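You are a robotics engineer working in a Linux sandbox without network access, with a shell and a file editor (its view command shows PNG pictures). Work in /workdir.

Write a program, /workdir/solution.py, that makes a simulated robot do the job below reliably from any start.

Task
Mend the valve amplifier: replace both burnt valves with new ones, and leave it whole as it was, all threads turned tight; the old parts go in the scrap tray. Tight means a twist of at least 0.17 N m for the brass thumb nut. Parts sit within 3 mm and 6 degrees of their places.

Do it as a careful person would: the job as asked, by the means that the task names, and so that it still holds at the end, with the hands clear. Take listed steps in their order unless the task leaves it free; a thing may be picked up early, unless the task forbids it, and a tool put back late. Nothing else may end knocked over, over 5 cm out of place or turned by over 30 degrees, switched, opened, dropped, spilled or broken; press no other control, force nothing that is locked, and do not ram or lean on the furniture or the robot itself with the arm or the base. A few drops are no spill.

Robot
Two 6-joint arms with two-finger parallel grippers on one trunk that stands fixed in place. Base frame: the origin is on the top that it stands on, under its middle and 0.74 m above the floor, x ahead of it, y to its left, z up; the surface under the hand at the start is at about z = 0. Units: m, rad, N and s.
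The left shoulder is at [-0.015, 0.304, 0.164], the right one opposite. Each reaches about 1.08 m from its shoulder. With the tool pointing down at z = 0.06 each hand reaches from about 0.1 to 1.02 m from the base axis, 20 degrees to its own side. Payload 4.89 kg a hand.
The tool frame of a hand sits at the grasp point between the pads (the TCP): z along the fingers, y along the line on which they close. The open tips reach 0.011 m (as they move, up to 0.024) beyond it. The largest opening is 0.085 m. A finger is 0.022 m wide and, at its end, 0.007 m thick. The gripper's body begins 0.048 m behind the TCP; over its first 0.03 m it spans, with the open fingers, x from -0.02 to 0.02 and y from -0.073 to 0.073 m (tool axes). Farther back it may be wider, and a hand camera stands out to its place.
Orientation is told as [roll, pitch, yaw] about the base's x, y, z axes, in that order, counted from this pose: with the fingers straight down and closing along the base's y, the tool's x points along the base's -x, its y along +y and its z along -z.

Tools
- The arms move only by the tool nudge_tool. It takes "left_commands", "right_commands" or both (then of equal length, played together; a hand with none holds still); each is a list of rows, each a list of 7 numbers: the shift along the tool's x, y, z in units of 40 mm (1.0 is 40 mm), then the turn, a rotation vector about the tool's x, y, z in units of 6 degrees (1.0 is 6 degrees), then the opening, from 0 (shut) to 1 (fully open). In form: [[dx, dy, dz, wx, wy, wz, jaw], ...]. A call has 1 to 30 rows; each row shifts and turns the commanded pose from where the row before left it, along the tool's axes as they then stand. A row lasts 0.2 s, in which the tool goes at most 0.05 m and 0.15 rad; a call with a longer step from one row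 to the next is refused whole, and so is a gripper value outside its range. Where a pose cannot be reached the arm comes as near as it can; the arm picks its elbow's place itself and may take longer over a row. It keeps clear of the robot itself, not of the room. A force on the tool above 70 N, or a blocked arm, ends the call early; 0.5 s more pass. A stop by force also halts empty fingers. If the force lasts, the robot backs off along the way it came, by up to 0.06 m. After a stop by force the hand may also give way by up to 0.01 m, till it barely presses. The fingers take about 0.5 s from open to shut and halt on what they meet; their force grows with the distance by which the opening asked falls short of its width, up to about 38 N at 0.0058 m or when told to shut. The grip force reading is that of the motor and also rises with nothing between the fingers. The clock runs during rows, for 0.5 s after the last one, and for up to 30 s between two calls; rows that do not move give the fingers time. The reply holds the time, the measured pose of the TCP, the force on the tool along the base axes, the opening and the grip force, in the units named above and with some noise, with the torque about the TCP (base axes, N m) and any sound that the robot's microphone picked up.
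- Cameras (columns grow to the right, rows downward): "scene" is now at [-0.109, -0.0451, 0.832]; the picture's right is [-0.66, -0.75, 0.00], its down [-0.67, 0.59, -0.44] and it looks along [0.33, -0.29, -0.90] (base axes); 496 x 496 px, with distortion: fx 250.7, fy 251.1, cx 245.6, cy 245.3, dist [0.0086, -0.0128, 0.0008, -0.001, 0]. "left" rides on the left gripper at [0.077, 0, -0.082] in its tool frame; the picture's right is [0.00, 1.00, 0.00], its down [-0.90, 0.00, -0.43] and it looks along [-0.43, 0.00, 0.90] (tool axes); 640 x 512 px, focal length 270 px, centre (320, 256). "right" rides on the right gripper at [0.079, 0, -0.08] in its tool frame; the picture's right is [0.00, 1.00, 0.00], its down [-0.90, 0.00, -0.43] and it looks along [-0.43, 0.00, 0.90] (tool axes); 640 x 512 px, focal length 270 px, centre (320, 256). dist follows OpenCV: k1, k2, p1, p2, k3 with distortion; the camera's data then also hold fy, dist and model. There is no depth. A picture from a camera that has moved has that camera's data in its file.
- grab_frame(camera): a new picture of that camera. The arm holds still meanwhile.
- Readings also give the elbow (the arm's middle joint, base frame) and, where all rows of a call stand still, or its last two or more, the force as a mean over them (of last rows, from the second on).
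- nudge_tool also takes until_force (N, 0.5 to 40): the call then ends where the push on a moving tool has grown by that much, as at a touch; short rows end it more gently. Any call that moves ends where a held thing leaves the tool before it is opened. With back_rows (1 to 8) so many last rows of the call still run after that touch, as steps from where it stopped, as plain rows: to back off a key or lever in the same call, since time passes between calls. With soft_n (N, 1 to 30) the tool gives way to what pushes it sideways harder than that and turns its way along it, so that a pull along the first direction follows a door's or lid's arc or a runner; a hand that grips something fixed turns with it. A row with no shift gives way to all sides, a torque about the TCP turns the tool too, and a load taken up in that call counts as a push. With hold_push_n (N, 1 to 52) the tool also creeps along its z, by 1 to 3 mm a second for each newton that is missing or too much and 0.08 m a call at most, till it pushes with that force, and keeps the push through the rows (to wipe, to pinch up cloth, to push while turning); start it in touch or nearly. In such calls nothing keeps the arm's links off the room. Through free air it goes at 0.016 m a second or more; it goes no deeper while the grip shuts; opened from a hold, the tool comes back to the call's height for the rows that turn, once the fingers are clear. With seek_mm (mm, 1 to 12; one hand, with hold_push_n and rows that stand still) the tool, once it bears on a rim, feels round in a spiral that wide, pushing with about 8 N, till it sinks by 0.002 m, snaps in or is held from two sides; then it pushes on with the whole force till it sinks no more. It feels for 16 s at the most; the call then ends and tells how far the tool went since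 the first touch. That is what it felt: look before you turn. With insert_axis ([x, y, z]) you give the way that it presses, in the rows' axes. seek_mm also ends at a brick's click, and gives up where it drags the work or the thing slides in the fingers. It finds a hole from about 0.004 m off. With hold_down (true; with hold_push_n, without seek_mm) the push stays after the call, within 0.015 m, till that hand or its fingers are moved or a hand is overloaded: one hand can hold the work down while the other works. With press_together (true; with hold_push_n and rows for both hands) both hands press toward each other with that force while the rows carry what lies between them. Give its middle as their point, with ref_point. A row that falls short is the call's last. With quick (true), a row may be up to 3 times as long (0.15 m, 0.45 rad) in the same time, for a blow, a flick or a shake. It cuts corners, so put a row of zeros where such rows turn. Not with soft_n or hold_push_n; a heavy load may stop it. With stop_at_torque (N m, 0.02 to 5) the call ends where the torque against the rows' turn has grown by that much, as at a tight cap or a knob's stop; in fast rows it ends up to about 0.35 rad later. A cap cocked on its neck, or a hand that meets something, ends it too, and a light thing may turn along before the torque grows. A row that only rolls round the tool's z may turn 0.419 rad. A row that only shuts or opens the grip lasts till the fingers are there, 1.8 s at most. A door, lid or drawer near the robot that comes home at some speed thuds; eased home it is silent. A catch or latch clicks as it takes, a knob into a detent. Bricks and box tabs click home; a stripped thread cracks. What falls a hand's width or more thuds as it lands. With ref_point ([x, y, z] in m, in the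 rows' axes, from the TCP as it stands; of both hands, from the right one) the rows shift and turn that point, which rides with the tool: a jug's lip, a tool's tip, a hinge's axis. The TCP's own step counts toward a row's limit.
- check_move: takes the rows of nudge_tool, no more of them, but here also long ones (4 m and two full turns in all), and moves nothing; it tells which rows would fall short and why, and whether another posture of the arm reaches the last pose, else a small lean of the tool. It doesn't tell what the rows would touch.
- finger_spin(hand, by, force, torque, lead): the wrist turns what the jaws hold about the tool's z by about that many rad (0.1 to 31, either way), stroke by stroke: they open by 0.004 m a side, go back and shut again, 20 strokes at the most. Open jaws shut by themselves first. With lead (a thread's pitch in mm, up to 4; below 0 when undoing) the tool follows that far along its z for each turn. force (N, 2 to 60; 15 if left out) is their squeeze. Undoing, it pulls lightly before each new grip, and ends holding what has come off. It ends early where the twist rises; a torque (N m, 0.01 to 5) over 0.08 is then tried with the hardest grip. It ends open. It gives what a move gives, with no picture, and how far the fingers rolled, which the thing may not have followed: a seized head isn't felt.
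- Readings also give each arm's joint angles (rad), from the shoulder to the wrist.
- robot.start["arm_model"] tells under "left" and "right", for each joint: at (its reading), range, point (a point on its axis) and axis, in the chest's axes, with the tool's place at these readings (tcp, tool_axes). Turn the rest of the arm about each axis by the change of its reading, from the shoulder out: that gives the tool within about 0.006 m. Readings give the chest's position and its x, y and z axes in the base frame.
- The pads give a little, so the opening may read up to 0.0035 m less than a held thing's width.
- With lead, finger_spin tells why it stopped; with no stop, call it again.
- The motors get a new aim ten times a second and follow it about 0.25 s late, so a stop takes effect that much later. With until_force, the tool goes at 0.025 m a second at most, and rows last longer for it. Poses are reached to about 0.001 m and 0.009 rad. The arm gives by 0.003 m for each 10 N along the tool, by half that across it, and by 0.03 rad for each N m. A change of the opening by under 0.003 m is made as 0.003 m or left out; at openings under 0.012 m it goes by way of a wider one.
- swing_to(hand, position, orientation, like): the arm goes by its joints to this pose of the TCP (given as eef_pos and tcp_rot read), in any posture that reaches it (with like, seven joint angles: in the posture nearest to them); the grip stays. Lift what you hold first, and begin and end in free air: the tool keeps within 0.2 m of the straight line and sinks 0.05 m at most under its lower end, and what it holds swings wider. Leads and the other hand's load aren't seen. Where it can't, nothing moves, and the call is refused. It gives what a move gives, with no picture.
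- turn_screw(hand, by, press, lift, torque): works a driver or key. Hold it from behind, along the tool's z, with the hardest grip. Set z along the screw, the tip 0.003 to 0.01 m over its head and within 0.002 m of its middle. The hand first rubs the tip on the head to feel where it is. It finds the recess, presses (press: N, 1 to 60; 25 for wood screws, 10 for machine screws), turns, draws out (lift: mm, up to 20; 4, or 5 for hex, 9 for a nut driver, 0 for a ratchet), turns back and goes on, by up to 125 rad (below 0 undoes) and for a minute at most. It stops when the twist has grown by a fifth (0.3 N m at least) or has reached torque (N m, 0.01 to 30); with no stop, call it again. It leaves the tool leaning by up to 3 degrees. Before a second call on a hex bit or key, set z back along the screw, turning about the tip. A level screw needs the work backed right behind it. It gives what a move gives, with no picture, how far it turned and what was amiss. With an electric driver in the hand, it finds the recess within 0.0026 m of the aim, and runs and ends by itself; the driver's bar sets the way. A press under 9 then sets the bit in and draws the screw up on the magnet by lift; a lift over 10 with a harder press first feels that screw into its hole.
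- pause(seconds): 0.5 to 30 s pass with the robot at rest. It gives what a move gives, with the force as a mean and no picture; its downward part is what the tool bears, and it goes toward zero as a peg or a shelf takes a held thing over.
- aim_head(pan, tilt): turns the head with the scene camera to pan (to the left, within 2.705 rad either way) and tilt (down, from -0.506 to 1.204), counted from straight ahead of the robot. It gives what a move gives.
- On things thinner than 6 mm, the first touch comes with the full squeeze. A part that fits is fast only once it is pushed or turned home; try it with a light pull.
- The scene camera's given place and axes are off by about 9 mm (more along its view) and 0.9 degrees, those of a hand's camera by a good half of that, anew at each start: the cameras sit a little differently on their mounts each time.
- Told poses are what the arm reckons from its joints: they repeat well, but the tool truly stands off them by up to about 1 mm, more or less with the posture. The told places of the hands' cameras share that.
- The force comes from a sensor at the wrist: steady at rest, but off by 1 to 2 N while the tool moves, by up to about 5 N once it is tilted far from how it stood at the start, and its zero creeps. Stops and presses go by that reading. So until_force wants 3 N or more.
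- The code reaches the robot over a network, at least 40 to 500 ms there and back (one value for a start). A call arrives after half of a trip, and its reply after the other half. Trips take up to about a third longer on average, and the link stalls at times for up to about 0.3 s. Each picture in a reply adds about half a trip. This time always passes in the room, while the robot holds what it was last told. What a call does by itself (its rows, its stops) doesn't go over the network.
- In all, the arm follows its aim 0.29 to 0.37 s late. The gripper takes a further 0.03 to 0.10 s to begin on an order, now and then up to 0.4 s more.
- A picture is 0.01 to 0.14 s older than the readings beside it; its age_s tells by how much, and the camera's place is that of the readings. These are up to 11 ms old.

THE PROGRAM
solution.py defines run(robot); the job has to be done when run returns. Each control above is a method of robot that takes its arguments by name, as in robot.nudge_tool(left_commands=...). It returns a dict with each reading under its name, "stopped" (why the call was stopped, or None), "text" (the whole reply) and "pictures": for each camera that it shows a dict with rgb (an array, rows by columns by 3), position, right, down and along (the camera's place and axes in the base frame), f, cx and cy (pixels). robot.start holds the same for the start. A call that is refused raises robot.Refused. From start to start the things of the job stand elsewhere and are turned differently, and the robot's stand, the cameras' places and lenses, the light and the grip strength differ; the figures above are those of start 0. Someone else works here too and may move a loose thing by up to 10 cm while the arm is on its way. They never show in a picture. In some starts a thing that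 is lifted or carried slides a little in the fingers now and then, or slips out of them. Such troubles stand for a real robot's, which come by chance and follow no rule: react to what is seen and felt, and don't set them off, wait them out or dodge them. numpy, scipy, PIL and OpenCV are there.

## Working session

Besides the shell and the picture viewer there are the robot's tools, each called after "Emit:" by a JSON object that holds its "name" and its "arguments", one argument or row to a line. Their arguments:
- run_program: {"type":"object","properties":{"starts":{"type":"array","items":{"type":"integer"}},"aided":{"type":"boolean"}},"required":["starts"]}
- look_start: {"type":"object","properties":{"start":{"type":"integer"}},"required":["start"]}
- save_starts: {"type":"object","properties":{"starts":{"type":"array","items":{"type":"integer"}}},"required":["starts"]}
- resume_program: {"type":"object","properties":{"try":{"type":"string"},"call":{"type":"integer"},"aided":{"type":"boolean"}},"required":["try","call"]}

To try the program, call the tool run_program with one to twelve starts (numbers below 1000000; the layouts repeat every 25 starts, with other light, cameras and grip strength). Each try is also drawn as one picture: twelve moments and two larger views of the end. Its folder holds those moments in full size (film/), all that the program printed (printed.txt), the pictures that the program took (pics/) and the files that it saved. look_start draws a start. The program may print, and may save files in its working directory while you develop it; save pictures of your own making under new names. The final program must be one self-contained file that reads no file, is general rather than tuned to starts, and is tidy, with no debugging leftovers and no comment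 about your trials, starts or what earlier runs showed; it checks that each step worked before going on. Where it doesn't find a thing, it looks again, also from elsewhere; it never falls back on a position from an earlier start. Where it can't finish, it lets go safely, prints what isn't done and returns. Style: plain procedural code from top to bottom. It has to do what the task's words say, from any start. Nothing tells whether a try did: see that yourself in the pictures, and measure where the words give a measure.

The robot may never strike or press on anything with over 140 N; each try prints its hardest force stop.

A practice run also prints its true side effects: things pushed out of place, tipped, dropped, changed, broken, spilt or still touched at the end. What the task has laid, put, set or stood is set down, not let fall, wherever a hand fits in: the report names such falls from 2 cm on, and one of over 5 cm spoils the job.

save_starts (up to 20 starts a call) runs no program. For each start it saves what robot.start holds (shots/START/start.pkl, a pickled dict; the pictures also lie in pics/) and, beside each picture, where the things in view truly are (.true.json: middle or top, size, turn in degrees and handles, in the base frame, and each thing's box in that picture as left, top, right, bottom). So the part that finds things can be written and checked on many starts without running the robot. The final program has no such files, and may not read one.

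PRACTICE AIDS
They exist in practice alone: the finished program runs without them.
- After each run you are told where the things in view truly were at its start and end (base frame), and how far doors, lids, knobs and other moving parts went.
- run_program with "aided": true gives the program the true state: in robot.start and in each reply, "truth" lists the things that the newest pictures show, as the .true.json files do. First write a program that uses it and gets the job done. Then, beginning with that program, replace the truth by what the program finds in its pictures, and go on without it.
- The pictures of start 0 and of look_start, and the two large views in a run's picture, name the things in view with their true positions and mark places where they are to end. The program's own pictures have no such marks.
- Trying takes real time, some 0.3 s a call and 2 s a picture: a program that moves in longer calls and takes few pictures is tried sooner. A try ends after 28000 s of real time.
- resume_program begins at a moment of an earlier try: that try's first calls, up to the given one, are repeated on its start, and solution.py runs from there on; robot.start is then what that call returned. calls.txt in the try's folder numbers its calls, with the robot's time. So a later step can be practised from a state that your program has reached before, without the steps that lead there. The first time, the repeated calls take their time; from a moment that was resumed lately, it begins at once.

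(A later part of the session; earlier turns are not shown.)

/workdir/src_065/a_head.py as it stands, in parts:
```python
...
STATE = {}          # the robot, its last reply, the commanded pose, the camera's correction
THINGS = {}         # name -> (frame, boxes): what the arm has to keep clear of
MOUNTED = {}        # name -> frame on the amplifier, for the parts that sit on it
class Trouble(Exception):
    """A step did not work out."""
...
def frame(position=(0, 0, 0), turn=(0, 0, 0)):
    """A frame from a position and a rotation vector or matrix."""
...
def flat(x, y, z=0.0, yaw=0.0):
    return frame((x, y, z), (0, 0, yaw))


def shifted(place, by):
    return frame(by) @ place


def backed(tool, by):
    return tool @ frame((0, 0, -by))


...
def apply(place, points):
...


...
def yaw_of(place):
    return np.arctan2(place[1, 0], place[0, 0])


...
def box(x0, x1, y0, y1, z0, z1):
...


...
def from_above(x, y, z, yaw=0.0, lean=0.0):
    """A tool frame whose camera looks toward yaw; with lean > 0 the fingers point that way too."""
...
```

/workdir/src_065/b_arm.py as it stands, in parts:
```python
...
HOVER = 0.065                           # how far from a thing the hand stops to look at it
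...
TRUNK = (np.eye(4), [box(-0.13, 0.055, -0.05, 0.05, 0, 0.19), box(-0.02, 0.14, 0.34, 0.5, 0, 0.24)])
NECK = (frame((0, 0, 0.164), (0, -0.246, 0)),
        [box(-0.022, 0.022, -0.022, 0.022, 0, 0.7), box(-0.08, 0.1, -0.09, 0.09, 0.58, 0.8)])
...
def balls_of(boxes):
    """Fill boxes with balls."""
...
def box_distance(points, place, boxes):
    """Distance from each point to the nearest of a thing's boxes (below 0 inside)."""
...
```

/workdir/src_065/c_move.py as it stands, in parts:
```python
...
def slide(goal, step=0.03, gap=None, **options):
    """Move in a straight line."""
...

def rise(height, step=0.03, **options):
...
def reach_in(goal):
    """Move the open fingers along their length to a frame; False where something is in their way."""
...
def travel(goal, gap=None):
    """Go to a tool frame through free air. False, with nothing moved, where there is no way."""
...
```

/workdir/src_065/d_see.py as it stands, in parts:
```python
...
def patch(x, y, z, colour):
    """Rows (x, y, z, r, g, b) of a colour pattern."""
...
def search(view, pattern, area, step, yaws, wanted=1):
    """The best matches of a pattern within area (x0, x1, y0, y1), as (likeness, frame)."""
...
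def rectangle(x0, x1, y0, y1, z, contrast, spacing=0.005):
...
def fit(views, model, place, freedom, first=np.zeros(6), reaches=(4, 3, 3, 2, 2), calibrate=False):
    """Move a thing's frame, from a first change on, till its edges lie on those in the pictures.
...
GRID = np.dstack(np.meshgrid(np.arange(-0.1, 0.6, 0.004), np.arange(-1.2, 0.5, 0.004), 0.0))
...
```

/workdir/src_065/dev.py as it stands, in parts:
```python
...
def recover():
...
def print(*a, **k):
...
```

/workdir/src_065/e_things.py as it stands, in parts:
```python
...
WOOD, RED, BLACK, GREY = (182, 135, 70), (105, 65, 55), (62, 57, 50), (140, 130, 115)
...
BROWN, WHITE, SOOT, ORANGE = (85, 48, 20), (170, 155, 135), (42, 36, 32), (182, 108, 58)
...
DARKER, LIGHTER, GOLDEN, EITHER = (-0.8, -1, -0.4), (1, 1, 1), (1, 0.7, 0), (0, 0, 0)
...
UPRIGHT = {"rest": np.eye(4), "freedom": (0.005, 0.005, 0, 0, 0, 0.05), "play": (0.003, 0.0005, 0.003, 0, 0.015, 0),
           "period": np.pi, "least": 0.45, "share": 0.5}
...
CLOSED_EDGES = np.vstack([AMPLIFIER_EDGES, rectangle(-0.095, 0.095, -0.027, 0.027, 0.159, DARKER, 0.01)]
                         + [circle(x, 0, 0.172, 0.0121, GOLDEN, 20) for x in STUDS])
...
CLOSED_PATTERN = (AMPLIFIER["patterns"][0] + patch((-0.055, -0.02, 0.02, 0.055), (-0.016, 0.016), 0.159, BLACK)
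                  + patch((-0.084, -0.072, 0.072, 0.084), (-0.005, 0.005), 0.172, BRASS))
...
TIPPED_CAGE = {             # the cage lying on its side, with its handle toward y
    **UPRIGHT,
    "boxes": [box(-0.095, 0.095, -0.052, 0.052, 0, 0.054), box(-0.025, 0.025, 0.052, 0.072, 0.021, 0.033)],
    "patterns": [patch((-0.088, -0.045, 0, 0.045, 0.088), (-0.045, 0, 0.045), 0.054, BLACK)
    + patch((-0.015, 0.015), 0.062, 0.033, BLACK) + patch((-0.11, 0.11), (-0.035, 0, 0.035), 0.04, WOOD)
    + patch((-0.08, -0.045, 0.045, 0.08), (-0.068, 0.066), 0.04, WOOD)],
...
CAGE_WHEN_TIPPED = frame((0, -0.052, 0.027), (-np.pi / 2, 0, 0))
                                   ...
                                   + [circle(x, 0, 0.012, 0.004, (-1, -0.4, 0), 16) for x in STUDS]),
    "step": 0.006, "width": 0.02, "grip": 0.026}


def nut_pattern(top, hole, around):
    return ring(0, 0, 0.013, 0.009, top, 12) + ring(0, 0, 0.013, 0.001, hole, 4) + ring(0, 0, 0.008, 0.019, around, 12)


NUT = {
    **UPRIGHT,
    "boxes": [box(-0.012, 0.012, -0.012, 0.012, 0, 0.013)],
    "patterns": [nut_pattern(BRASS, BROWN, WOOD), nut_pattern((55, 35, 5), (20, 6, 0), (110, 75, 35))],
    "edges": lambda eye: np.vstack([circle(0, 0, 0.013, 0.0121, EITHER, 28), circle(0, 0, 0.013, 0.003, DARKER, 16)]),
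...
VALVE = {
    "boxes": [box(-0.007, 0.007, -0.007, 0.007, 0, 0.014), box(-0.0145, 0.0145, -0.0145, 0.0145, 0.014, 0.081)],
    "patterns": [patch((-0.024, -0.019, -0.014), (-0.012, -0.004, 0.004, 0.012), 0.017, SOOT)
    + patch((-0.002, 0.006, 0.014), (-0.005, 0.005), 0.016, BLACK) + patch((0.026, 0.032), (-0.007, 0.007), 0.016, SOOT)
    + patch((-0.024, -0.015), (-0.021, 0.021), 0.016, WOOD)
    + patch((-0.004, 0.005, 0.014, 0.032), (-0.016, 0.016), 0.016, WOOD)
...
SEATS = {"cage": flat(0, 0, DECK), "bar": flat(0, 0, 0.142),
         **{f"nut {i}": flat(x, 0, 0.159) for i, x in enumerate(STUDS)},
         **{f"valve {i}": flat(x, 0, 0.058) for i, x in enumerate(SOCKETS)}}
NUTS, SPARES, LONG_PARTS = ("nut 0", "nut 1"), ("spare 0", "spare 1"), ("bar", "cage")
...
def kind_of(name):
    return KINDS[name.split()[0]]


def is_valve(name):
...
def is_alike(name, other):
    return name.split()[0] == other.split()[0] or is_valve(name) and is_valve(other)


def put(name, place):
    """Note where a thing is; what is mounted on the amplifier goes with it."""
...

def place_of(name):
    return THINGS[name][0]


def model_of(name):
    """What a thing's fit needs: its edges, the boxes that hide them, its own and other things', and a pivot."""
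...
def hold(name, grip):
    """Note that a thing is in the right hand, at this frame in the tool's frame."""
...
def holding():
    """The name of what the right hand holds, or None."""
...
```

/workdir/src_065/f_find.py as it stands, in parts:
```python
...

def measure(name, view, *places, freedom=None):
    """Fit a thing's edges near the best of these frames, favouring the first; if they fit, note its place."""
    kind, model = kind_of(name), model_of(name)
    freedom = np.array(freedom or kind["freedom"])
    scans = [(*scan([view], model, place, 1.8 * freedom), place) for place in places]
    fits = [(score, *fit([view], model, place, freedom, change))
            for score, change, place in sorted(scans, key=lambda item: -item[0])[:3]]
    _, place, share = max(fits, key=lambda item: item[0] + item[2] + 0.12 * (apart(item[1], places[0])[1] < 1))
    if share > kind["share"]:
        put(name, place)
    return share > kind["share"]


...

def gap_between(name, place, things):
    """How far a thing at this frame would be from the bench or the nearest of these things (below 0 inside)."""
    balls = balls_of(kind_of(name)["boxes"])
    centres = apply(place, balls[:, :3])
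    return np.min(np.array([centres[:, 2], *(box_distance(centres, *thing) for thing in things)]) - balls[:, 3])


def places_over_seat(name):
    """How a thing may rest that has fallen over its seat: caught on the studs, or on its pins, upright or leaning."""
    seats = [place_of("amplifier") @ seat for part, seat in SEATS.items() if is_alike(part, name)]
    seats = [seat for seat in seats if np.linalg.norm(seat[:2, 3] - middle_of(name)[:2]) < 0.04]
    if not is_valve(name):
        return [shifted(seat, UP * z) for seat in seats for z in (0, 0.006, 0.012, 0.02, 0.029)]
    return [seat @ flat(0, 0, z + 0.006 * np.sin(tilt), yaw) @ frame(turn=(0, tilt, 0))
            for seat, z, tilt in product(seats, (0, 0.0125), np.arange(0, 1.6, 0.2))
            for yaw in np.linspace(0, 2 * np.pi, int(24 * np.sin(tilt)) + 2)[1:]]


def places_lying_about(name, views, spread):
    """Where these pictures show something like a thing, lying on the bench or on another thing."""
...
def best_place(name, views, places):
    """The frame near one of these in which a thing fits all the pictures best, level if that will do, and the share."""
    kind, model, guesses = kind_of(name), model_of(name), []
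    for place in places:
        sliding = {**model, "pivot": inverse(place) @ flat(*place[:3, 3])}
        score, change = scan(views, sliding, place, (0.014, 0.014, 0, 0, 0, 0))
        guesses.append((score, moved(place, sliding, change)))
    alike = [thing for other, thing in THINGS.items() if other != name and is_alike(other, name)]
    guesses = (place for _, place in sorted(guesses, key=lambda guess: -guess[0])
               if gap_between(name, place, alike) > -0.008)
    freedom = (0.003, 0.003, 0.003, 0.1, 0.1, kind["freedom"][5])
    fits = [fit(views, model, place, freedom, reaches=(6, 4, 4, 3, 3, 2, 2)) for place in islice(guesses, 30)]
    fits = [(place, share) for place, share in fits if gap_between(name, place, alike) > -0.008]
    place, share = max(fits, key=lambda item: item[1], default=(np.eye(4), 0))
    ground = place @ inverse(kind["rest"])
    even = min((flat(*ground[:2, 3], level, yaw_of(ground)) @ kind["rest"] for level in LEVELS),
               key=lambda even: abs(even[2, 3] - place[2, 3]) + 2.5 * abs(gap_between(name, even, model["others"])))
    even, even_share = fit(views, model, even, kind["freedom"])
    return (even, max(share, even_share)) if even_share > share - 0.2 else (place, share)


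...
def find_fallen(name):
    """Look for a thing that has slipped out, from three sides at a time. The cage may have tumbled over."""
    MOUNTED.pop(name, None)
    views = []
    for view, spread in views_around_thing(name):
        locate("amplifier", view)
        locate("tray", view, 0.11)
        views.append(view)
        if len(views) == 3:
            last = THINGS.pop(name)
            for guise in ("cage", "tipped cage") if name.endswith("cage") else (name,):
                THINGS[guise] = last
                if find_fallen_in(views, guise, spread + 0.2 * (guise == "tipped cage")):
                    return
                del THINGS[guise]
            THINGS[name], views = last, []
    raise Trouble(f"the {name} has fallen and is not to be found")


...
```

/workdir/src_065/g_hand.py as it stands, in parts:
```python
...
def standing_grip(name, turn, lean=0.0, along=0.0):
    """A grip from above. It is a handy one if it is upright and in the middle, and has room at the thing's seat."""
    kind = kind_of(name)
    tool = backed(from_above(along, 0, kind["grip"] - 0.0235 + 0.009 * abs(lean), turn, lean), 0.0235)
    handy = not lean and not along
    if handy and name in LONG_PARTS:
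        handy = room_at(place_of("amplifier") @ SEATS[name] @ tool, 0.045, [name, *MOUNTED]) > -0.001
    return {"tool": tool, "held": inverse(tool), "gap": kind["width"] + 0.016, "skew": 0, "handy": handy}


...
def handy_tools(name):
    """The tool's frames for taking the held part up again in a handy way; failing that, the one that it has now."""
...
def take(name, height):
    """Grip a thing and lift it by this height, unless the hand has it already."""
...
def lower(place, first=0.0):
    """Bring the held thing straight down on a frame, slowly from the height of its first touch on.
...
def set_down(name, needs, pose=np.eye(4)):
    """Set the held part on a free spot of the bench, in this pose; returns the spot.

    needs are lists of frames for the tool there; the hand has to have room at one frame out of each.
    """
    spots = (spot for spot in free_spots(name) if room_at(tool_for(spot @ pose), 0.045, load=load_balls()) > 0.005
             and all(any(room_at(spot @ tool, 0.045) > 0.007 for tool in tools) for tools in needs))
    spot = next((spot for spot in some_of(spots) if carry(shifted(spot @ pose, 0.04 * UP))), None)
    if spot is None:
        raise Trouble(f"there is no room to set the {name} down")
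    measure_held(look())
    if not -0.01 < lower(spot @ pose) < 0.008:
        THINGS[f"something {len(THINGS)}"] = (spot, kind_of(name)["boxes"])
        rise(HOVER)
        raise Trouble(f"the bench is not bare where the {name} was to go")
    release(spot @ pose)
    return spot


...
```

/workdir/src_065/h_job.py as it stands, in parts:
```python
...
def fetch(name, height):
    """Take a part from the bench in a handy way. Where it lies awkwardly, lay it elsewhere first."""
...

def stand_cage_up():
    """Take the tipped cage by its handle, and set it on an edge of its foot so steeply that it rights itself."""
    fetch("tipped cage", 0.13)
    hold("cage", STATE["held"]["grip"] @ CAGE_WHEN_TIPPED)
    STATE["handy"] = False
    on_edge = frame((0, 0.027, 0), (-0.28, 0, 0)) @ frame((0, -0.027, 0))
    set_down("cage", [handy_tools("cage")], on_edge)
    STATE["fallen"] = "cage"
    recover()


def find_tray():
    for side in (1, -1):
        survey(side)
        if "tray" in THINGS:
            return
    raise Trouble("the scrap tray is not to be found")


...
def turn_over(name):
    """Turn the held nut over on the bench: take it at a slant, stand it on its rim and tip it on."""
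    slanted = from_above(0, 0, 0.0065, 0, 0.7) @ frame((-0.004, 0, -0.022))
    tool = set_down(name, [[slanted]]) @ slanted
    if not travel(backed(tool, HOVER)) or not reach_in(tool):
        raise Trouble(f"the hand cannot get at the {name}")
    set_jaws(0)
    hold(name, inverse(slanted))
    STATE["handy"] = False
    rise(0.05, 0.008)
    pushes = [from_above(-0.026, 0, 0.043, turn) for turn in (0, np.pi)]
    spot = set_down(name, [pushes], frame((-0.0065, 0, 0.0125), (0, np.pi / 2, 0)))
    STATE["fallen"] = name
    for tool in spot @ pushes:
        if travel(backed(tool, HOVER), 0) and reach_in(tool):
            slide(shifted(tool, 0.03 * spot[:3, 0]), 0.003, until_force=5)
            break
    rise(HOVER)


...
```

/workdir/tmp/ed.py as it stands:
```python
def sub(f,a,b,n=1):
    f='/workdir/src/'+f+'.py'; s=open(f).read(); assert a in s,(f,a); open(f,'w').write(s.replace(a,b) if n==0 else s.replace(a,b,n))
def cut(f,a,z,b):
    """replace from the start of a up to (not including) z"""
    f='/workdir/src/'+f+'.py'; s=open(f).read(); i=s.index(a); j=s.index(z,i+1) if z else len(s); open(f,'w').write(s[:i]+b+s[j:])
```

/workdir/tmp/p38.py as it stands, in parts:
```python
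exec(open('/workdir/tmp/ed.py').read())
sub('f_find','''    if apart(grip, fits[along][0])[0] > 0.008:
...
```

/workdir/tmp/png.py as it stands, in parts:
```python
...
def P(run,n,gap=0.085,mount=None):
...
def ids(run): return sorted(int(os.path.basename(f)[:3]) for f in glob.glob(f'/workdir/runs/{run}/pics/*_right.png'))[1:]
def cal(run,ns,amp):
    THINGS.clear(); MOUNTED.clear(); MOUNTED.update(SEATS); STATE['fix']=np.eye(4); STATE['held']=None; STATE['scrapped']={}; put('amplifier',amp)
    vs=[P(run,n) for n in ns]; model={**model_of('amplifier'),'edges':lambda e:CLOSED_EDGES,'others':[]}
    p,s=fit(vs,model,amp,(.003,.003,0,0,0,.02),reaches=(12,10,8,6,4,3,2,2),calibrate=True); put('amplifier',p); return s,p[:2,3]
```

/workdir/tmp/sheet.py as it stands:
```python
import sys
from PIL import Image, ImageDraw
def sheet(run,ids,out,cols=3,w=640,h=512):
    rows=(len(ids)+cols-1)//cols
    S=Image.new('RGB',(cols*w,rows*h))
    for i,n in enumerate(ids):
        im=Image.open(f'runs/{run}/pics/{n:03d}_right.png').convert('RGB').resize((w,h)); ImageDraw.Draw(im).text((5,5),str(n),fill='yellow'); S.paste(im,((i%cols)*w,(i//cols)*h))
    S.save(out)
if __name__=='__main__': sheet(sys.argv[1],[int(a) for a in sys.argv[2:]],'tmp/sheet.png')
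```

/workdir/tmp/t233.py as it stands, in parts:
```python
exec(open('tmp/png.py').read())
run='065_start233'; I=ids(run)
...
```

```bash
cd /workdir && cat > tmp/p39.py <<'E'
exec(open('/workdir/tmp/ed.py').read())
sub('g_hand','''    if handy and name in LONG_PARTS:
''','''    if handy and name in LONG_PARTS and "amplifier" in THINGS:
''')
sub('f_find','''def measure(name, view, *places, freedom=None):''','''def gap_between(name, place, things):
    """How far a thing at this frame would be from the bench or the nearest of these things (below 0 inside)."""
    balls = balls_of(kind_of(name)["boxes"])
    centres = apply(place, balls[:, :3])
    return np.min(np.array([centres[:, 2], *(box_distance(centres, *thing) for thing in things)]) - balls[:, 3])


def is_another(name, place):
    """Whether what is seen at this frame is another, known thing that looks like this one."""
    alike = [thing for other, thing in THINGS.items() if other != name and is_alike(other, name)]
    return gap_between(name, place, alike) < -0.008


def measure(name, view, *places, freedom=None):''')
sub('f_find','''def gap_between(name, place, things):
    """How far a thing at this frame would be from the bench or the nearest of these things (below 0 inside)."""
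    balls = balls_of(kind_of(name)["boxes"])
    centres = apply(place, balls[:, :3])
    return np.min(np.array([centres[:, 2], *(box_distance(centres, *thing) for thing in things)]) - balls[:, 3])


def places_over_seat''','''def places_over_seat''')
sub('f_find','''    if share > kind["share"]:
        put(name, place)
    return share > kind["share"]
''','''    found = share > kind["share"] and not is_another(name, place)
    if found:
        put(name, place)
    return found
''')
sub('f_find','''    alike = [thing for other, thing in THINGS.items() if other != name and is_alike(other, name)]
    guesses = (place for _, place in sorted(guesses, key=lambda guess: -guess[0])
               if gap_between(name, place, alike) > -0.008)
''','''    guesses = (place for _, place in sorted(guesses, key=lambda guess: -guess[0]) if not is_another(name, place))
''')
sub('f_find','''if gap_between(name, place, alike) > -0.008]''','''if not is_another(name, place)]''')
sub('g_hand','''lower(spot @ pose) < 0.008:''','''lower(spot @ pose) < (0.018 if is_valve(name) else 0.008):''')
E
python tmp/p39.py; cat runs/065_start214/printed.txt | cut -c1-150 | head -30; ls runs/065_start214/pics | grep right.png | cut -c1-3 | tr '\n' ' '; grep -n '"tipped\|tipped' src/*.py | cut -c1-150
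```

```text
refit: the bar has slipped out of the fingers
Traceback (most recent call last):
  File "solution.py", line 2277, in run
    to_do[0]()
    ~~~~~~~~^^
  File "solution.py", line 2242, in close_amplifier
    attempt(refit, "bar", 0.06, 0.029)
    ~~~~~~~^^^^^^^^^^^^^^^^^^^^^^^^^^^
  File "solution.py", line 2192, in attempt
    return step(*what)
  File "solution.py", line 1989, in refit
    fetch(name, clear if name in MOUNTED else 0.05)
    ~~~~~^^^^^^^^^^^^^^^^^^^^^^^^^^^^^^^^^^^^^^^^^^
  File "solution.py", line 1858, in fetch
    take(name, height)
    ~~~~^^^^^^^^^^^^^^
  File "solution.py", line 1560, in take
    make_room([name])
    ~~~~~~~~~^^^^^^^^
  File "solution.py", line 1831, in make_room
    needs = [ways_to(name, place) for name in names]
             ~~~~~~~^^^^^^^^^^^^^
  File "solution.py", line 1815, in ways_to
    return [swept_by(place_of(name) @ grip["tool"], grip["gap"]) for grip in grips]
                                                                             ^^^^^
  File "solution.py", line 1484, in <genexpr>
000 006 011 016 021 026 031 036 041 046 051 056 062 067 072 077 082 096 105 118 126 134 138 147 154 158 167 171 181 189 194 205 212 217 231 243 249 260 269 283 296 308 314 325 337 353 363 367 371 377 382 386 391 395 400 406 410 414 src/e_things.py:177:         "valve": BURNT_VALVE, "spare": VALVE, "tipped": TIPPED_CAGE}
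src/f_find.py:155:    if name == "tipped cage":       # from one side alone, the floor at a corner of the bench looks like it
src/f_find.py:177:            for guise in ("cage", "tipped cage") if name.endswith("cage") else (name,):
src/f_find.py:179:                if find_fallen_in(views, guise, spread + 0.2 * (guise == "tipped cage")):
src/g_hand.py:66:def tipped_grips():
src/g_hand.py:67:    """Grips on the ends of the tipped cage's handle. A handy one is at a slant that lets the hand stand it up."""
src/g_hand.py:78:    if name == "tipped cage":
src/g_hand.py:79:        return tipped_grips()
src/g_hand.py:89:        grips = tipped_grips() if name == "tipped cage" else [standing_grip(name, turn) for turn in (0, np.pi)]
src/g_hand.py:159:    grips = odd_valve_grips((0,))[::3] if is_valve(name) else tipped_grips()
src/g_hand.py:194:    if name == "cage" and "tipped cage" in (*THINGS, holding()):
src/g_hand.py:203:        if name == "tipped cage" or is_valve(name) and place_of(name)[2, 2] < 0.3:
src/h_job.py:149:    """Take the tipped cage by its handle, and set it on an edge of its foot so steeply that it rights itself."""
src/h_job.py:150:    fetch("tipped cage", 0.13)
```

```bash
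cd /workdir && python - <<'E'
exec(open('tmp/sheet.py').read().split("if __name__")[0])
import glob,os
I=sorted(int(os.path.basename(f)[:3]) for f in glob.glob('runs/065_start214/pics/*_right.png'))
I=[i for i in I if i>345][:16]; print(I)
sheet('065_start214',I,'tmp/sheet.png',cols=4,w=480,h=384)
E
tail -75 runs/065_start214/calls.txt | awk '{print $1,$2,substr($4,1,5)}' | tr '\n' ';'
```

```text
[353, 363, 367, 371, 377, 382, 386, 391, 395, 400, 406, 410, 414]
300 952.9 nudge;301 953.2 grab_;302 955.1 nudge;303 958.9 nudge;304 960.0 nudge;305 961.1 nudge;306 962.2 nudge;307 968.6 nudge;308 970.4 nudge;309 972.4 nudge;310 972.8 check;311 976.0 nudge;312 981.5 nudge;313 982.0 check;314 984.9 nudge;315 986.1 nudge;316 986.4 grab_;317 988.6 nudge;318 991.9 nudge;319 993.2 nudge;320 995.5 nudge;321 997.0 nudge;322 998.8 nudge;323 999.2 check;324 1001.9 nudge;325 1003.1 nudge;326 1003.4 grab_;327 1004.4 check;328 1007.6 nudge;329 1008.9 nudge;330 1009.2 grab_;331 1010.6 check;332 1016.2 nudge;333 1017.5 nudge;334 1017.8 grab_;335 1043.0 check;336 1049.8 nudge;337 1051.5 nudge;338 1052.8 nudge;339 1053.1 grab_;340 1054.0 check;341 1060.9 nudge;342 1064.8 nudge;343 1066.0 nudge;344 1066.3 grab_;345 1067.3 check;346 1072.8 nudge;347 1074.1 nudge;348 1074.4 grab_;349 1099.5 check;350 1102.8 nudge;351 1104.1 nudge;352 1104.4 grab_;353 1105.6 check;354 1111.2 nudge;355 1112.5 nudge;356 1112.8 grab_;357 1113.8 check;358 1120.7 nudge;359 1122.4 nudge;360 1123.7 nudge;361 1123.9 grab_;362 1150.9 check;363 1157.8 nudge;364 1161.7 nudge;365 1163.0 nudge;366 1163.2 grab_;367 1164.5 check;368 1170.0 nudge;369 1171.3 nudge;370 1171.6 grab_;371 1172.5 check;372 1175.8 nudge;373 1177.1 nudge;374 1177.4 grab_;
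```

View /workdir/tmp/sheet.png

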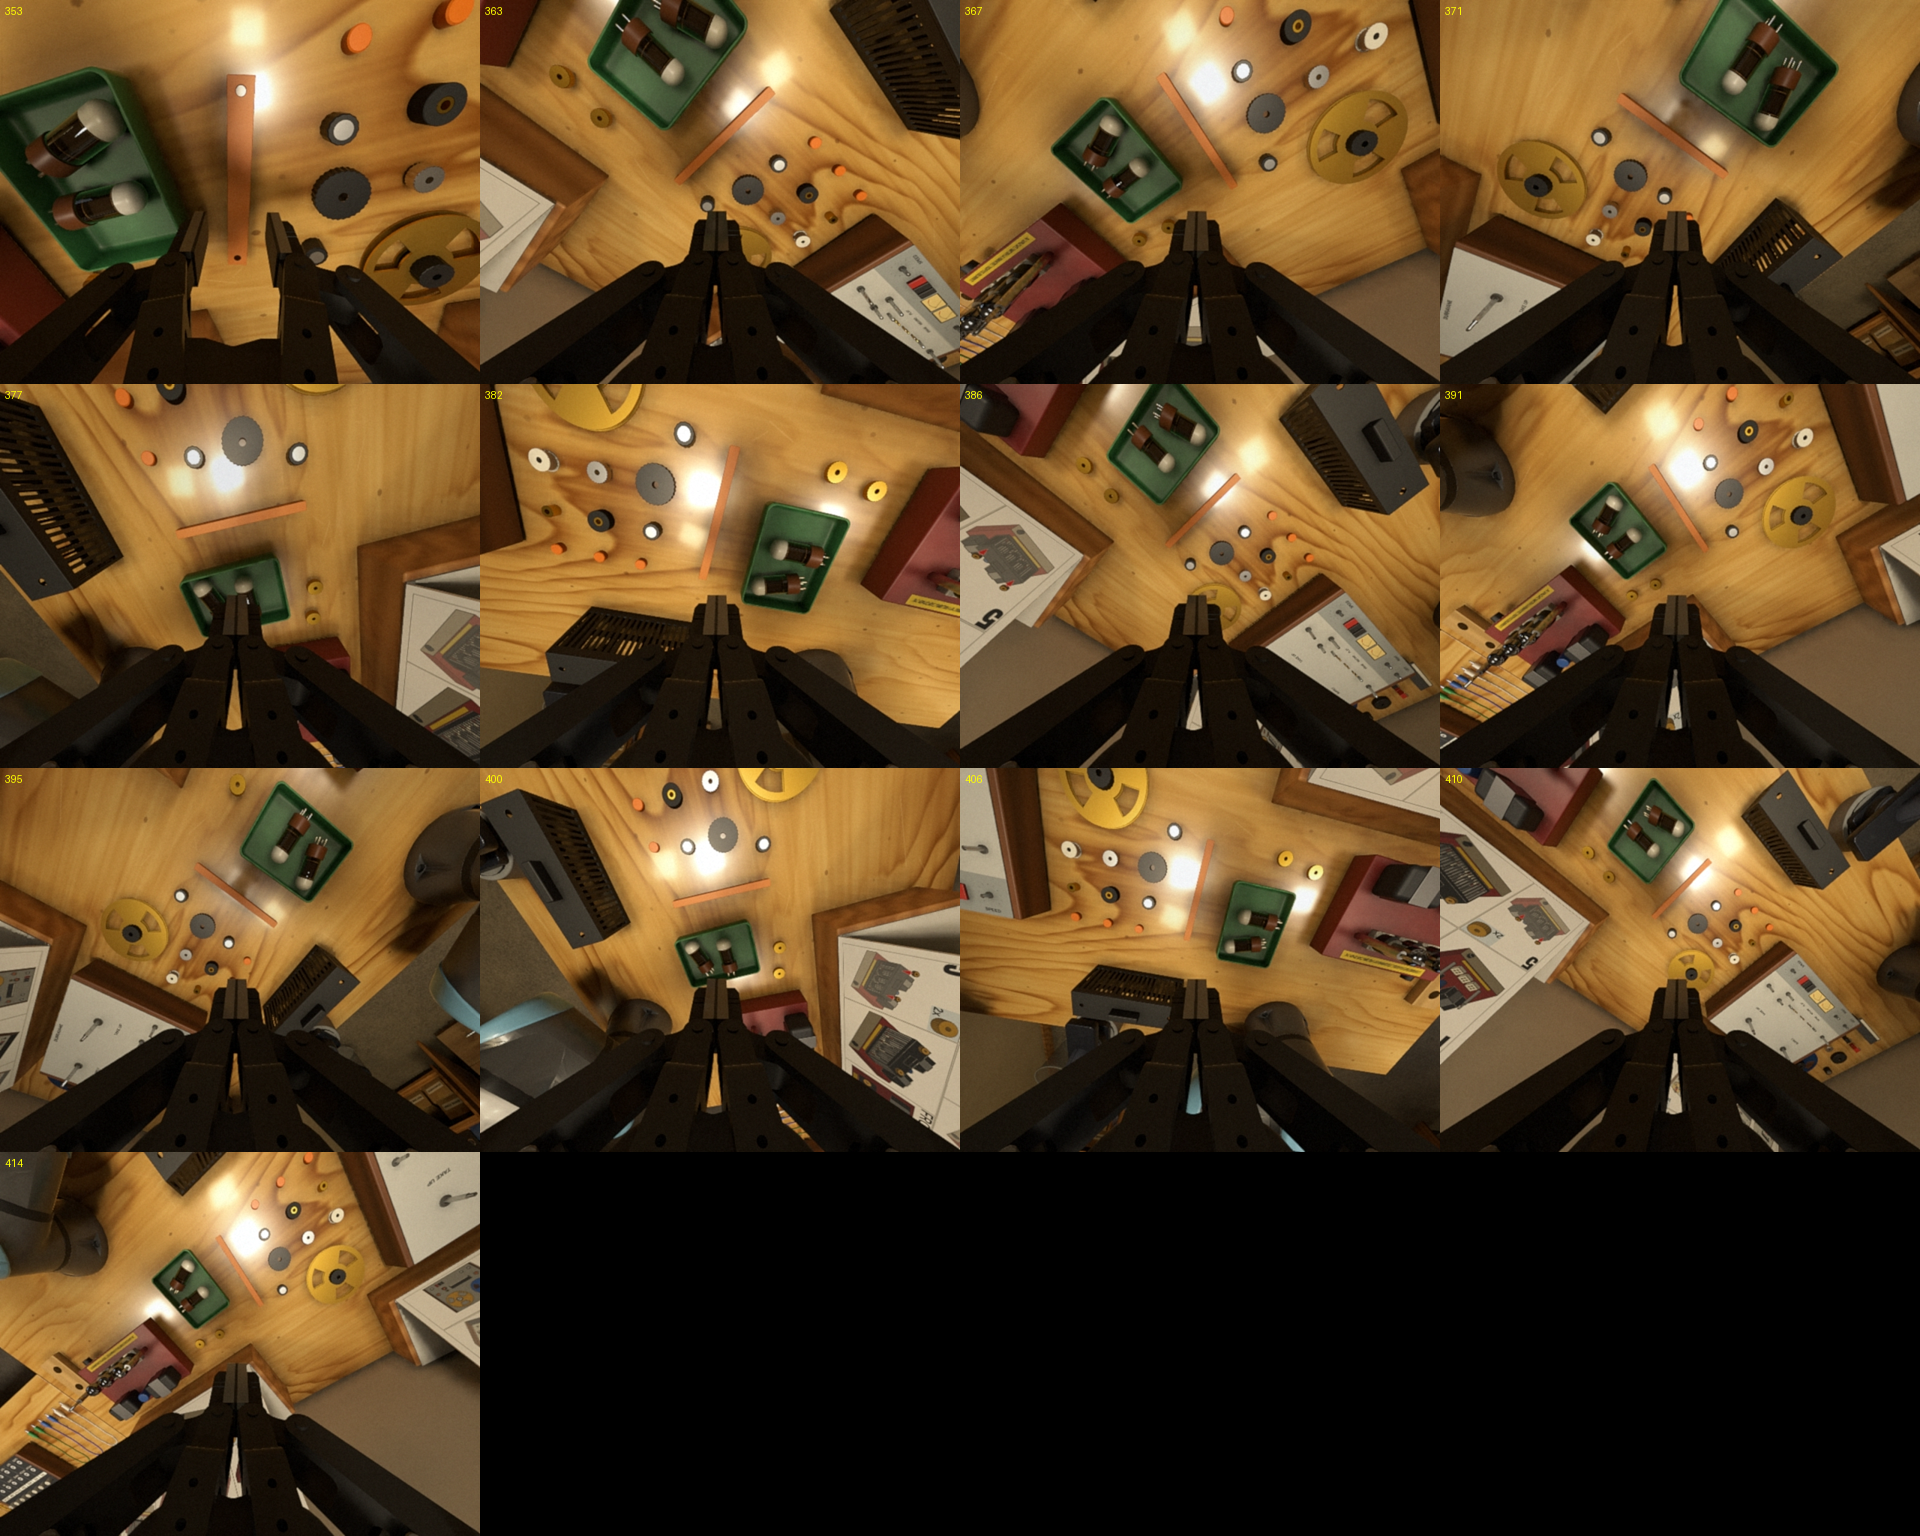

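```bash
cd /workdir && cat > tmp/p40.py <<'E'
exec(open('/workdir/tmp/ed.py').read())
sub('e_things','''    "step": 0.006, "width": 0.02, "grip": 0.026}
''','''    "step": 0.006, "width": 0.02, "grip": 0.026}

TIPPED_BAR = {              # the bar lying on its narrow side
    **UPRIGHT,
    "boxes": [box(-0.088, 0.088, -0.006, 0.006, 0, 0.02)],
    "patterns": [patch((-0.085, -0.068, -0.035, 0.0, 0.035, 0.068, 0.085), (-0.003, 0.003), 0.02, ORANGE)
    + patch((-0.08, -0.04, 0.0, 0.04, 0.08), (-0.015, 0.015), 0.01, WOOD)
    + patch((-0.097, 0.097), (-0.003, 0.003), 0.01, WOOD)],
    "edges": lambda eye: rectangle(-0.088, 0.088, -0.006, 0.006, 0.02, EITHER, 0.004),
    "step": 0.006, "width": 0.012, "grip": 0.03}
''')
sub('e_things','''"spare": VALVE, "tipped": TIPPED_CAGE}''','''"spare": VALVE, "tipped cage": TIPPED_CAGE, "tipped bar": TIPPED_BAR}''')
sub('e_things','''KINDS[name.split()[0]]''','''KINDS[name.rstrip(" 012")]''')
sub('e_things','''name.split()[0] == other.split()[0] or''','''name.rstrip(" 012") == other.rstrip(" 012") or''')
sub('e_things','''def place_of(name):
''','''def place_of(name):
    if name not in THINGS:
        raise Trouble(f"the place of the {name} is not known")
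''')
sub('f_find','''from three sides at a time. The cage may have tumbled over."""
    MOUNTED.pop(name, None)
    views = []
''','''from three sides at a time. Cage and bar may have tumbled over."""
    MOUNTED.pop(name, None)
    part, views = name.split()[-1], []
''')
sub('f_find','''for guise in ("cage", "tipped cage") if name.endswith("cage") else (name,):''','''for guise in (part, f"tipped {part}") if part in LONG_PARTS else (name,):''')
sub('g_hand','''    if name == "cage" and "tipped cage" in (*THINGS, holding()):
        stand_cage_up()
''','''    if f"tipped {name}" in (*THINGS, holding()):
        set_upright(name)
''')
cut('h_job','def stand_cage_up():','def find_tray():','''def push_over(name, pushes, way, pose=np.eye(4)):
    """Set the held part down on its narrow side, and push it this way from one of these frames of the tool."""
    spot = set_down(name, [pushes], pose)
    STATE["fallen"] = name
    for tool in spot @ pushes:
        if travel(backed(tool, HOVER), 0) and reach_in(tool):
            slide(shifted(tool, spot[:3, :3] @ way), 0.003, until_force=5)
            break
    rise(HOVER)


def set_upright(name):
    """Push the tipped bar over, or set the tipped cage on an edge of its foot so steeply that it rights itself."""
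    if name == "bar":
        take("tipped bar", 0.06)
        push_over("tipped bar", [from_above(0, -0.018, 0.0365, turn) for turn in (0, np.pi)], (0, 0.022, 0.011))
    else:
        fetch("tipped cage", 0.13)
        hold("cage", STATE["held"]["grip"] @ CAGE_WHEN_TIPPED)
        STATE["handy"] = False
        set_down("cage", [handy_tools("cage")], frame((0, 0.027, 0), (-0.28, 0, 0)) @ frame((0, -0.027, 0)))
        STATE["fallen"] = "cage"
    recover()
    if name not in THINGS:
        raise Trouble(f"the {name} still lies on its side")


''')
sub('h_job','''    spot = set_down(name, [pushes], frame((-0.0065, 0, 0.0125), (0, np.pi / 2, 0)))
    STATE["fallen"] = name
    for tool in spot @ pushes:
        if travel(backed(tool, HOVER), 0) and reach_in(tool):
            slide(shifted(tool, 0.03 * spot[:3, 0]), 0.003, until_force=5)
            break
    rise(HOVER)
''','''    push_over(name, pushes, (0.03, 0, 0), frame((-0.0065, 0, 0.0125), (0, np.pi / 2, 0)))
''')
E
python tmp/p40.py; cat > tmp/t214.py <<'E'
exec(open('tmp/png.py').read())
def setup(run):
    I=ids(run); THINGS.clear(); MOUNTED.clear(); STATE['fix']=np.eye(4)
    STATE.update({"clutter": np.ones(GRID.shape[:2], np.float32), "vacated": False, "blocked": [], "scrapped": {}})
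    f=max((search(P(run,n), CLOSED_PATTERN, (0.1, 0.44, -0.9, 0.1), 0.012, np.radians(np.arange(-180, 180, 10)))[0] for n in I[:2]),key=lambda m:m[0])
    MOUNTED.update(SEATS); put('amplifier',f[1]); model={**model_of('amplifier'),'edges':lambda e:CLOSED_EDGES,'others':[]}
    vs=[P(run,n) for n in I[1:9]]
    p,s=fit(vs,model,f[1],(0.02,0.02,0,0,0,.1),reaches=(14,12,10,8,6,4,3,2,2),calibrate=True); print('cal',s,p[:2,3],np.degrees(yaw_of(p)))
    THINGS.clear(); MOUNTED.clear(); put('amplifier',p); THINGS.update(trunk=TRUNK, neck=NECK)
def test(run,tri,at,spread=.13):
    views=[P(run,n,0.0) for n in tri]
    for g in ('bar','tipped bar'):
        t=time.time(); put(g,flat(*at))
        place,share=best_place(g,views,places_over_seat(g)+places_lying_about(g,views,spread)); del THINGS[g]
        print(tri,g,round(share,2),place[:3,3],round(np.degrees(yaw_of(place)),1),round(time.time()-t,1))
if __name__=='__main__':
    run='065_start214'; setup(run)
    for tri in ((363,367,371),(377,382,386),(391,395,400),(406,410,414)): test(run,tri,(0.33,-0.16,0))
E
time python tmp/t214.py; grep -l "bar has slipped" runs/0[56]*/printed.txt
```

```text
cal 0.9278650378126818 [ 0.3264 -0.5331] -92.20787983391058
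(363, 367, 371) bar 0.59 [ 0.3315 -0.1661  0.    ] -2.3 4.5
(363, 367, 371) tipped bar 1.0 [ 0.3327 -0.1702  0.    ] -3.2 5.1
(377, 382, 386) bar 0.61 [ 0.332 -0.167  0.   ] -3.1 5.6
(377, 382, 386) tipped bar 1.0 [ 0.3326 -0.1703  0.    ] -3.0 5.6
(391, 395, 400) bar 0.61 [ 0.3322 -0.167   0.    ] -3.0 6.0
(391, 395, 400) tipped bar 0.92 [ 0.3328 -0.1705  0.    ] -3.1 5.8
(406, 410, 414) bar 0.73 [ 0.3321 -0.1793  0.0046] -3.0 6.0
(406, 410, 414) tipped bar 1.0 [ 0.3328 -0.1704  0.    ] -3.1 5.8
runs/051_start43/printed.txt
runs/059_start203/printed.txt
runs/065_start214/printed.txt
runs/065_start230/printed.txt
real	0m48.193s
user	0m48.086s
sys	0m1.897s
```

```bash
cd /workdir && python - <<'E'
exec(open('tmp/sheet.py').read().split("if __name__")[0])
import glob,os
for run in ('065_start230','059_start203'):
    print(open(f'runs/{run}/printed.txt').read())
    I=sorted(int(os.path.basename(f)[:3]) for f in glob.glob(f'runs/{run}/pics/*_right.png')); print(I)
    S=Image.new('RGB',(10*192,((len(I)+9)//10)*154))
    for i,n in enumerate(I):
        im=Image.open(f'runs/{run}/pics/{n:03d}_right.png').convert('RGB').resize((192,154)); ImageDraw.Draw(im).text((3,3),str(n),fill='cyan'); S.paste(im,((i%10)*192,(i//10)*154))
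    S.save(f'tmp/{run[-3:]}.png')
E
```

```text
set_aside: the cage has slipped out of the fingers
refit: the bar has slipped out of the fingers
refit: the jaws did not close on the bar
The amplifier is mended.

[0, 6, 11, 16, 21, 26, 31, 36, 41, 46, 52, 57, 62, 67, 72, 77, 82, 87, 92, 97, 102, 117, 126, 139, 147, 157, 161, 165, 170, 177, 182, 190, 197, 202, 210, 214, 225, 231, 235, 245, 252, 257, 271, 284, 290, 299, 313, 327, 338, 344, 355, 365, 378, 385, 392, 396, 401, 406, 411, 415, 420, 424, 428, 438, 442, 446, 451, 458, 462, 467, 477, 485, 490, 496, 505, 514, 518, 540, 549, 553]
plug_in: the jaws did not close on the spare 1
refit: the bar has slipped out of the fingers
The amplifier is mended.

[0, 6, 11, 16, 21, 25, 31, 37, 42, 47, 52, 57, 62, 67, 73, 87, 96, 110, 119, 129, 138, 147, 156, 160, 169, 177, 181, 190, 198, 202, 216, 227, 233, 243, 252, 266, 276, 280, 285, 289, 299, 307, 311, 324, 336, 342, 351, 368, 377, 381, 386, 390, 399, 403, 413, 422, 430, 440, 449, 457, 478, 487, 492]
```

View /workdir/tmp/230.png

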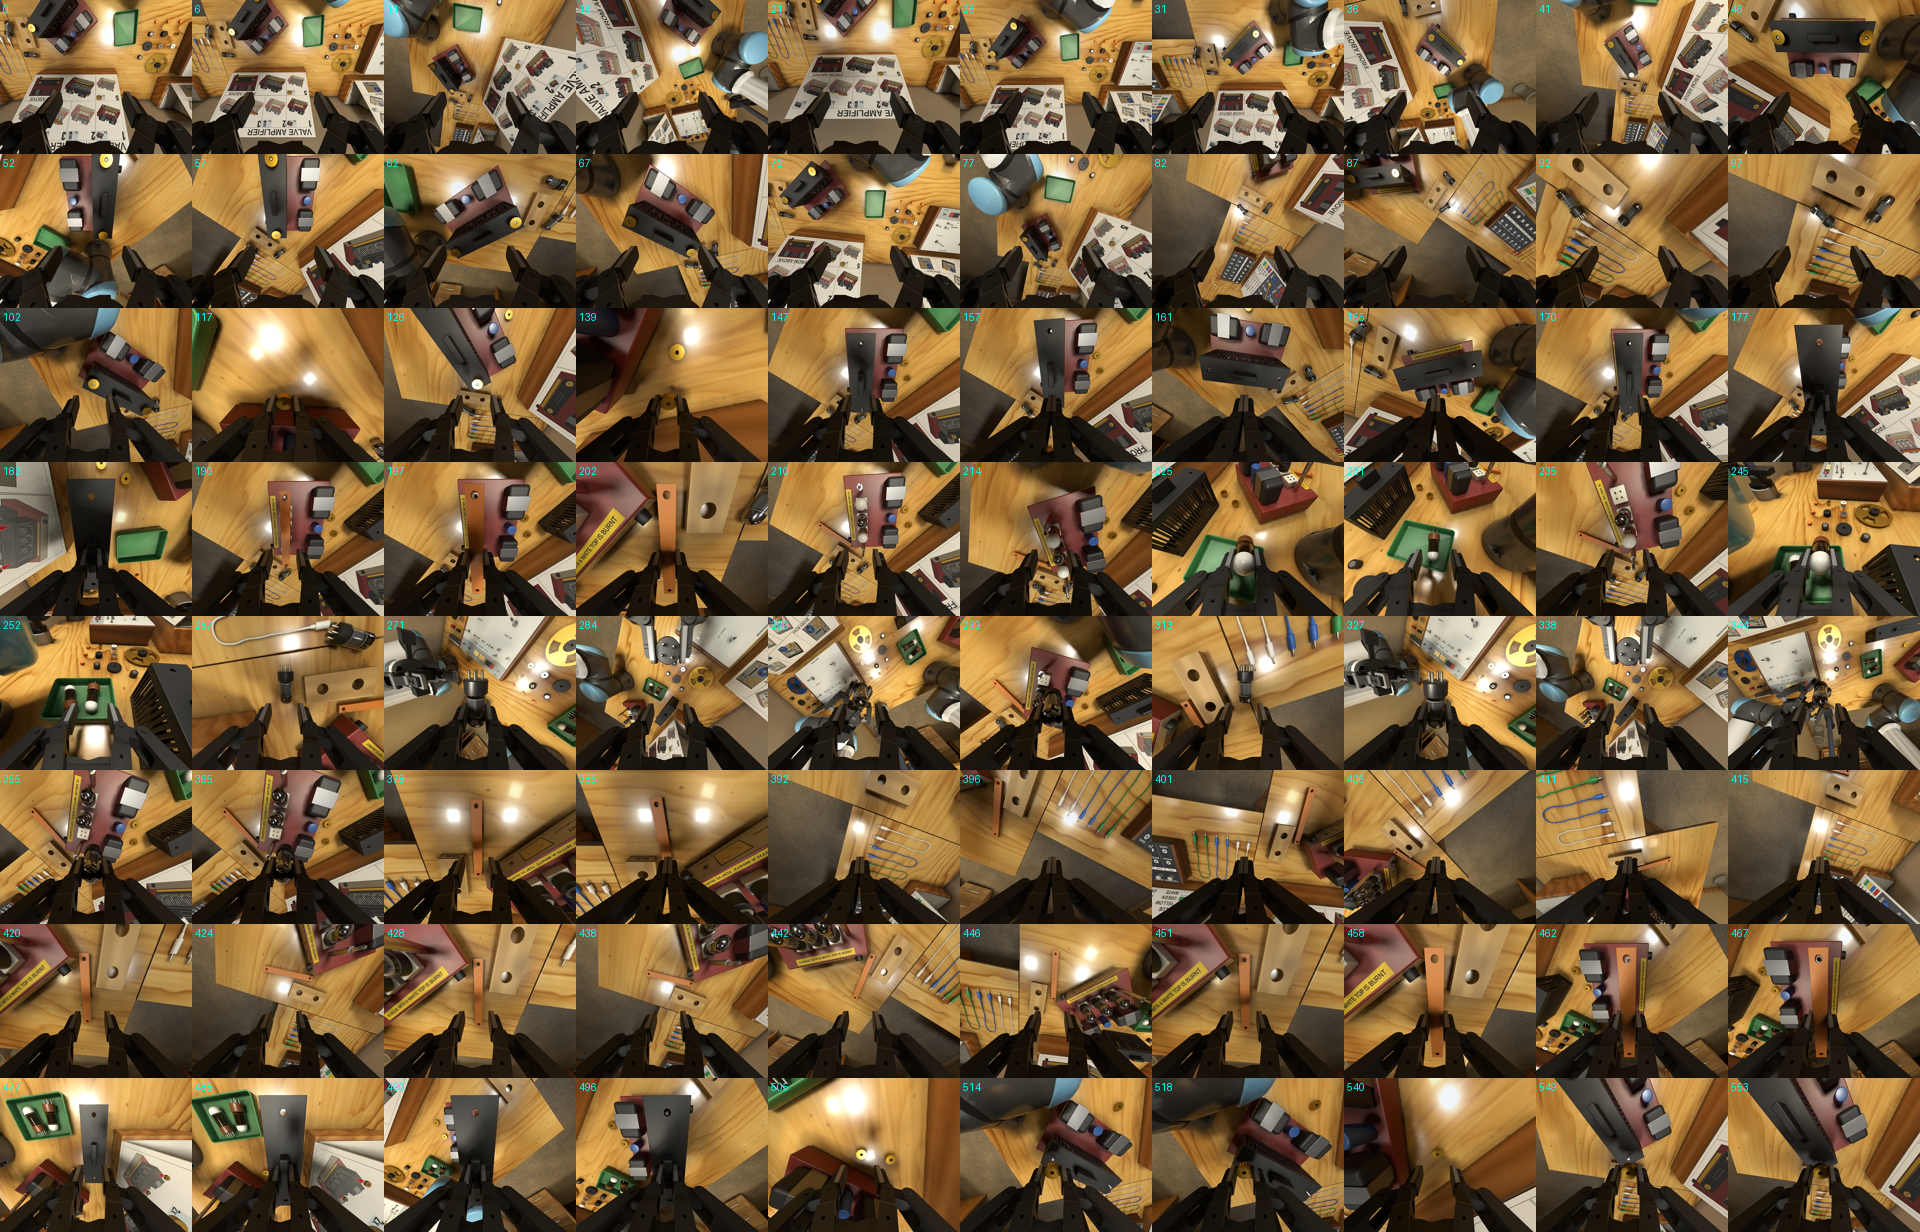

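```bash
cd /workdir && cat > tmp/t230.py <<'E'
__name__='x'; exec(open('tmp/t214.py').read())
run='065_start230'; setup(run)
v=P(run,451); at=(*v['tool'][:2,3],0); print(at)
for tri in ((392,396,401),(406,411,415),(438,442,446)): test(run,tri,at)
E
cat > tmp/t203.py <<'E'
__name__='x'; exec(open('tmp/t214.py').read())
run='059_start203'; setup(run)
for n in (368,377,381,386,390,399): print(n,P(run,n)['tool'][:3,3])
v=P(run,390); at=(*v['tool'][:2,3],0)
for tri in ((377,381,386),): test(run,tri,at)
E
(python tmp/t230.py > tmp/o1.txt 2>&1 &  python tmp/t203.py > tmp/o2.txt 2>&1; wait); cat tmp/o1.txt tmp/o2.txt
```

```text
cal 0.9285714285714286 [ 0.2356 -0.6327] -48.67545282108075
(np.float64(0.2003294171356062), np.float64(-0.7829636957271416), 0)
(392, 396, 401) bar 1.0 [ 0.2009 -0.7818  0.    ] 7.8 4.0
(392, 396, 401) tipped bar 0.63 [ 0.2561 -0.7949  0.    ] 7.8 3.5
(406, 411, 415) bar 1.0 [ 0.2008 -0.7818  0.    ] 7.8 3.8
(406, 411, 415) tipped bar 0.76 [ 0.187  -0.808  -0.0022] 5.1 3.5
(438, 442, 446) bar 1.0 [ 0.2005 -0.7819  0.    ] 7.9 6.3
(438, 442, 446) tipped bar 0.67 [ 0.2087 -0.7959  0.    ] 7.8 5.1
cal 0.865485564304462 [ 0.1902 -0.1421] -86.43111981807226
368 [0.1195 0.1072 0.0901]
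377 [0.1227 0.1286 0.2099]
381 [0.1406 0.1093 0.2096]
386 [0.101  0.1145 0.21  ]
390 [0.1143 0.1098 0.0911]
399 [ 0.1906 -0.1438  0.2274]
(377, 381, 386) bar 0.97 [0.1148 0.1096 0.    ] 82.6 5.8
(377, 381, 386) tipped bar 0.68 [0.0999 0.1152 0.    ] 82.4 5.1
```

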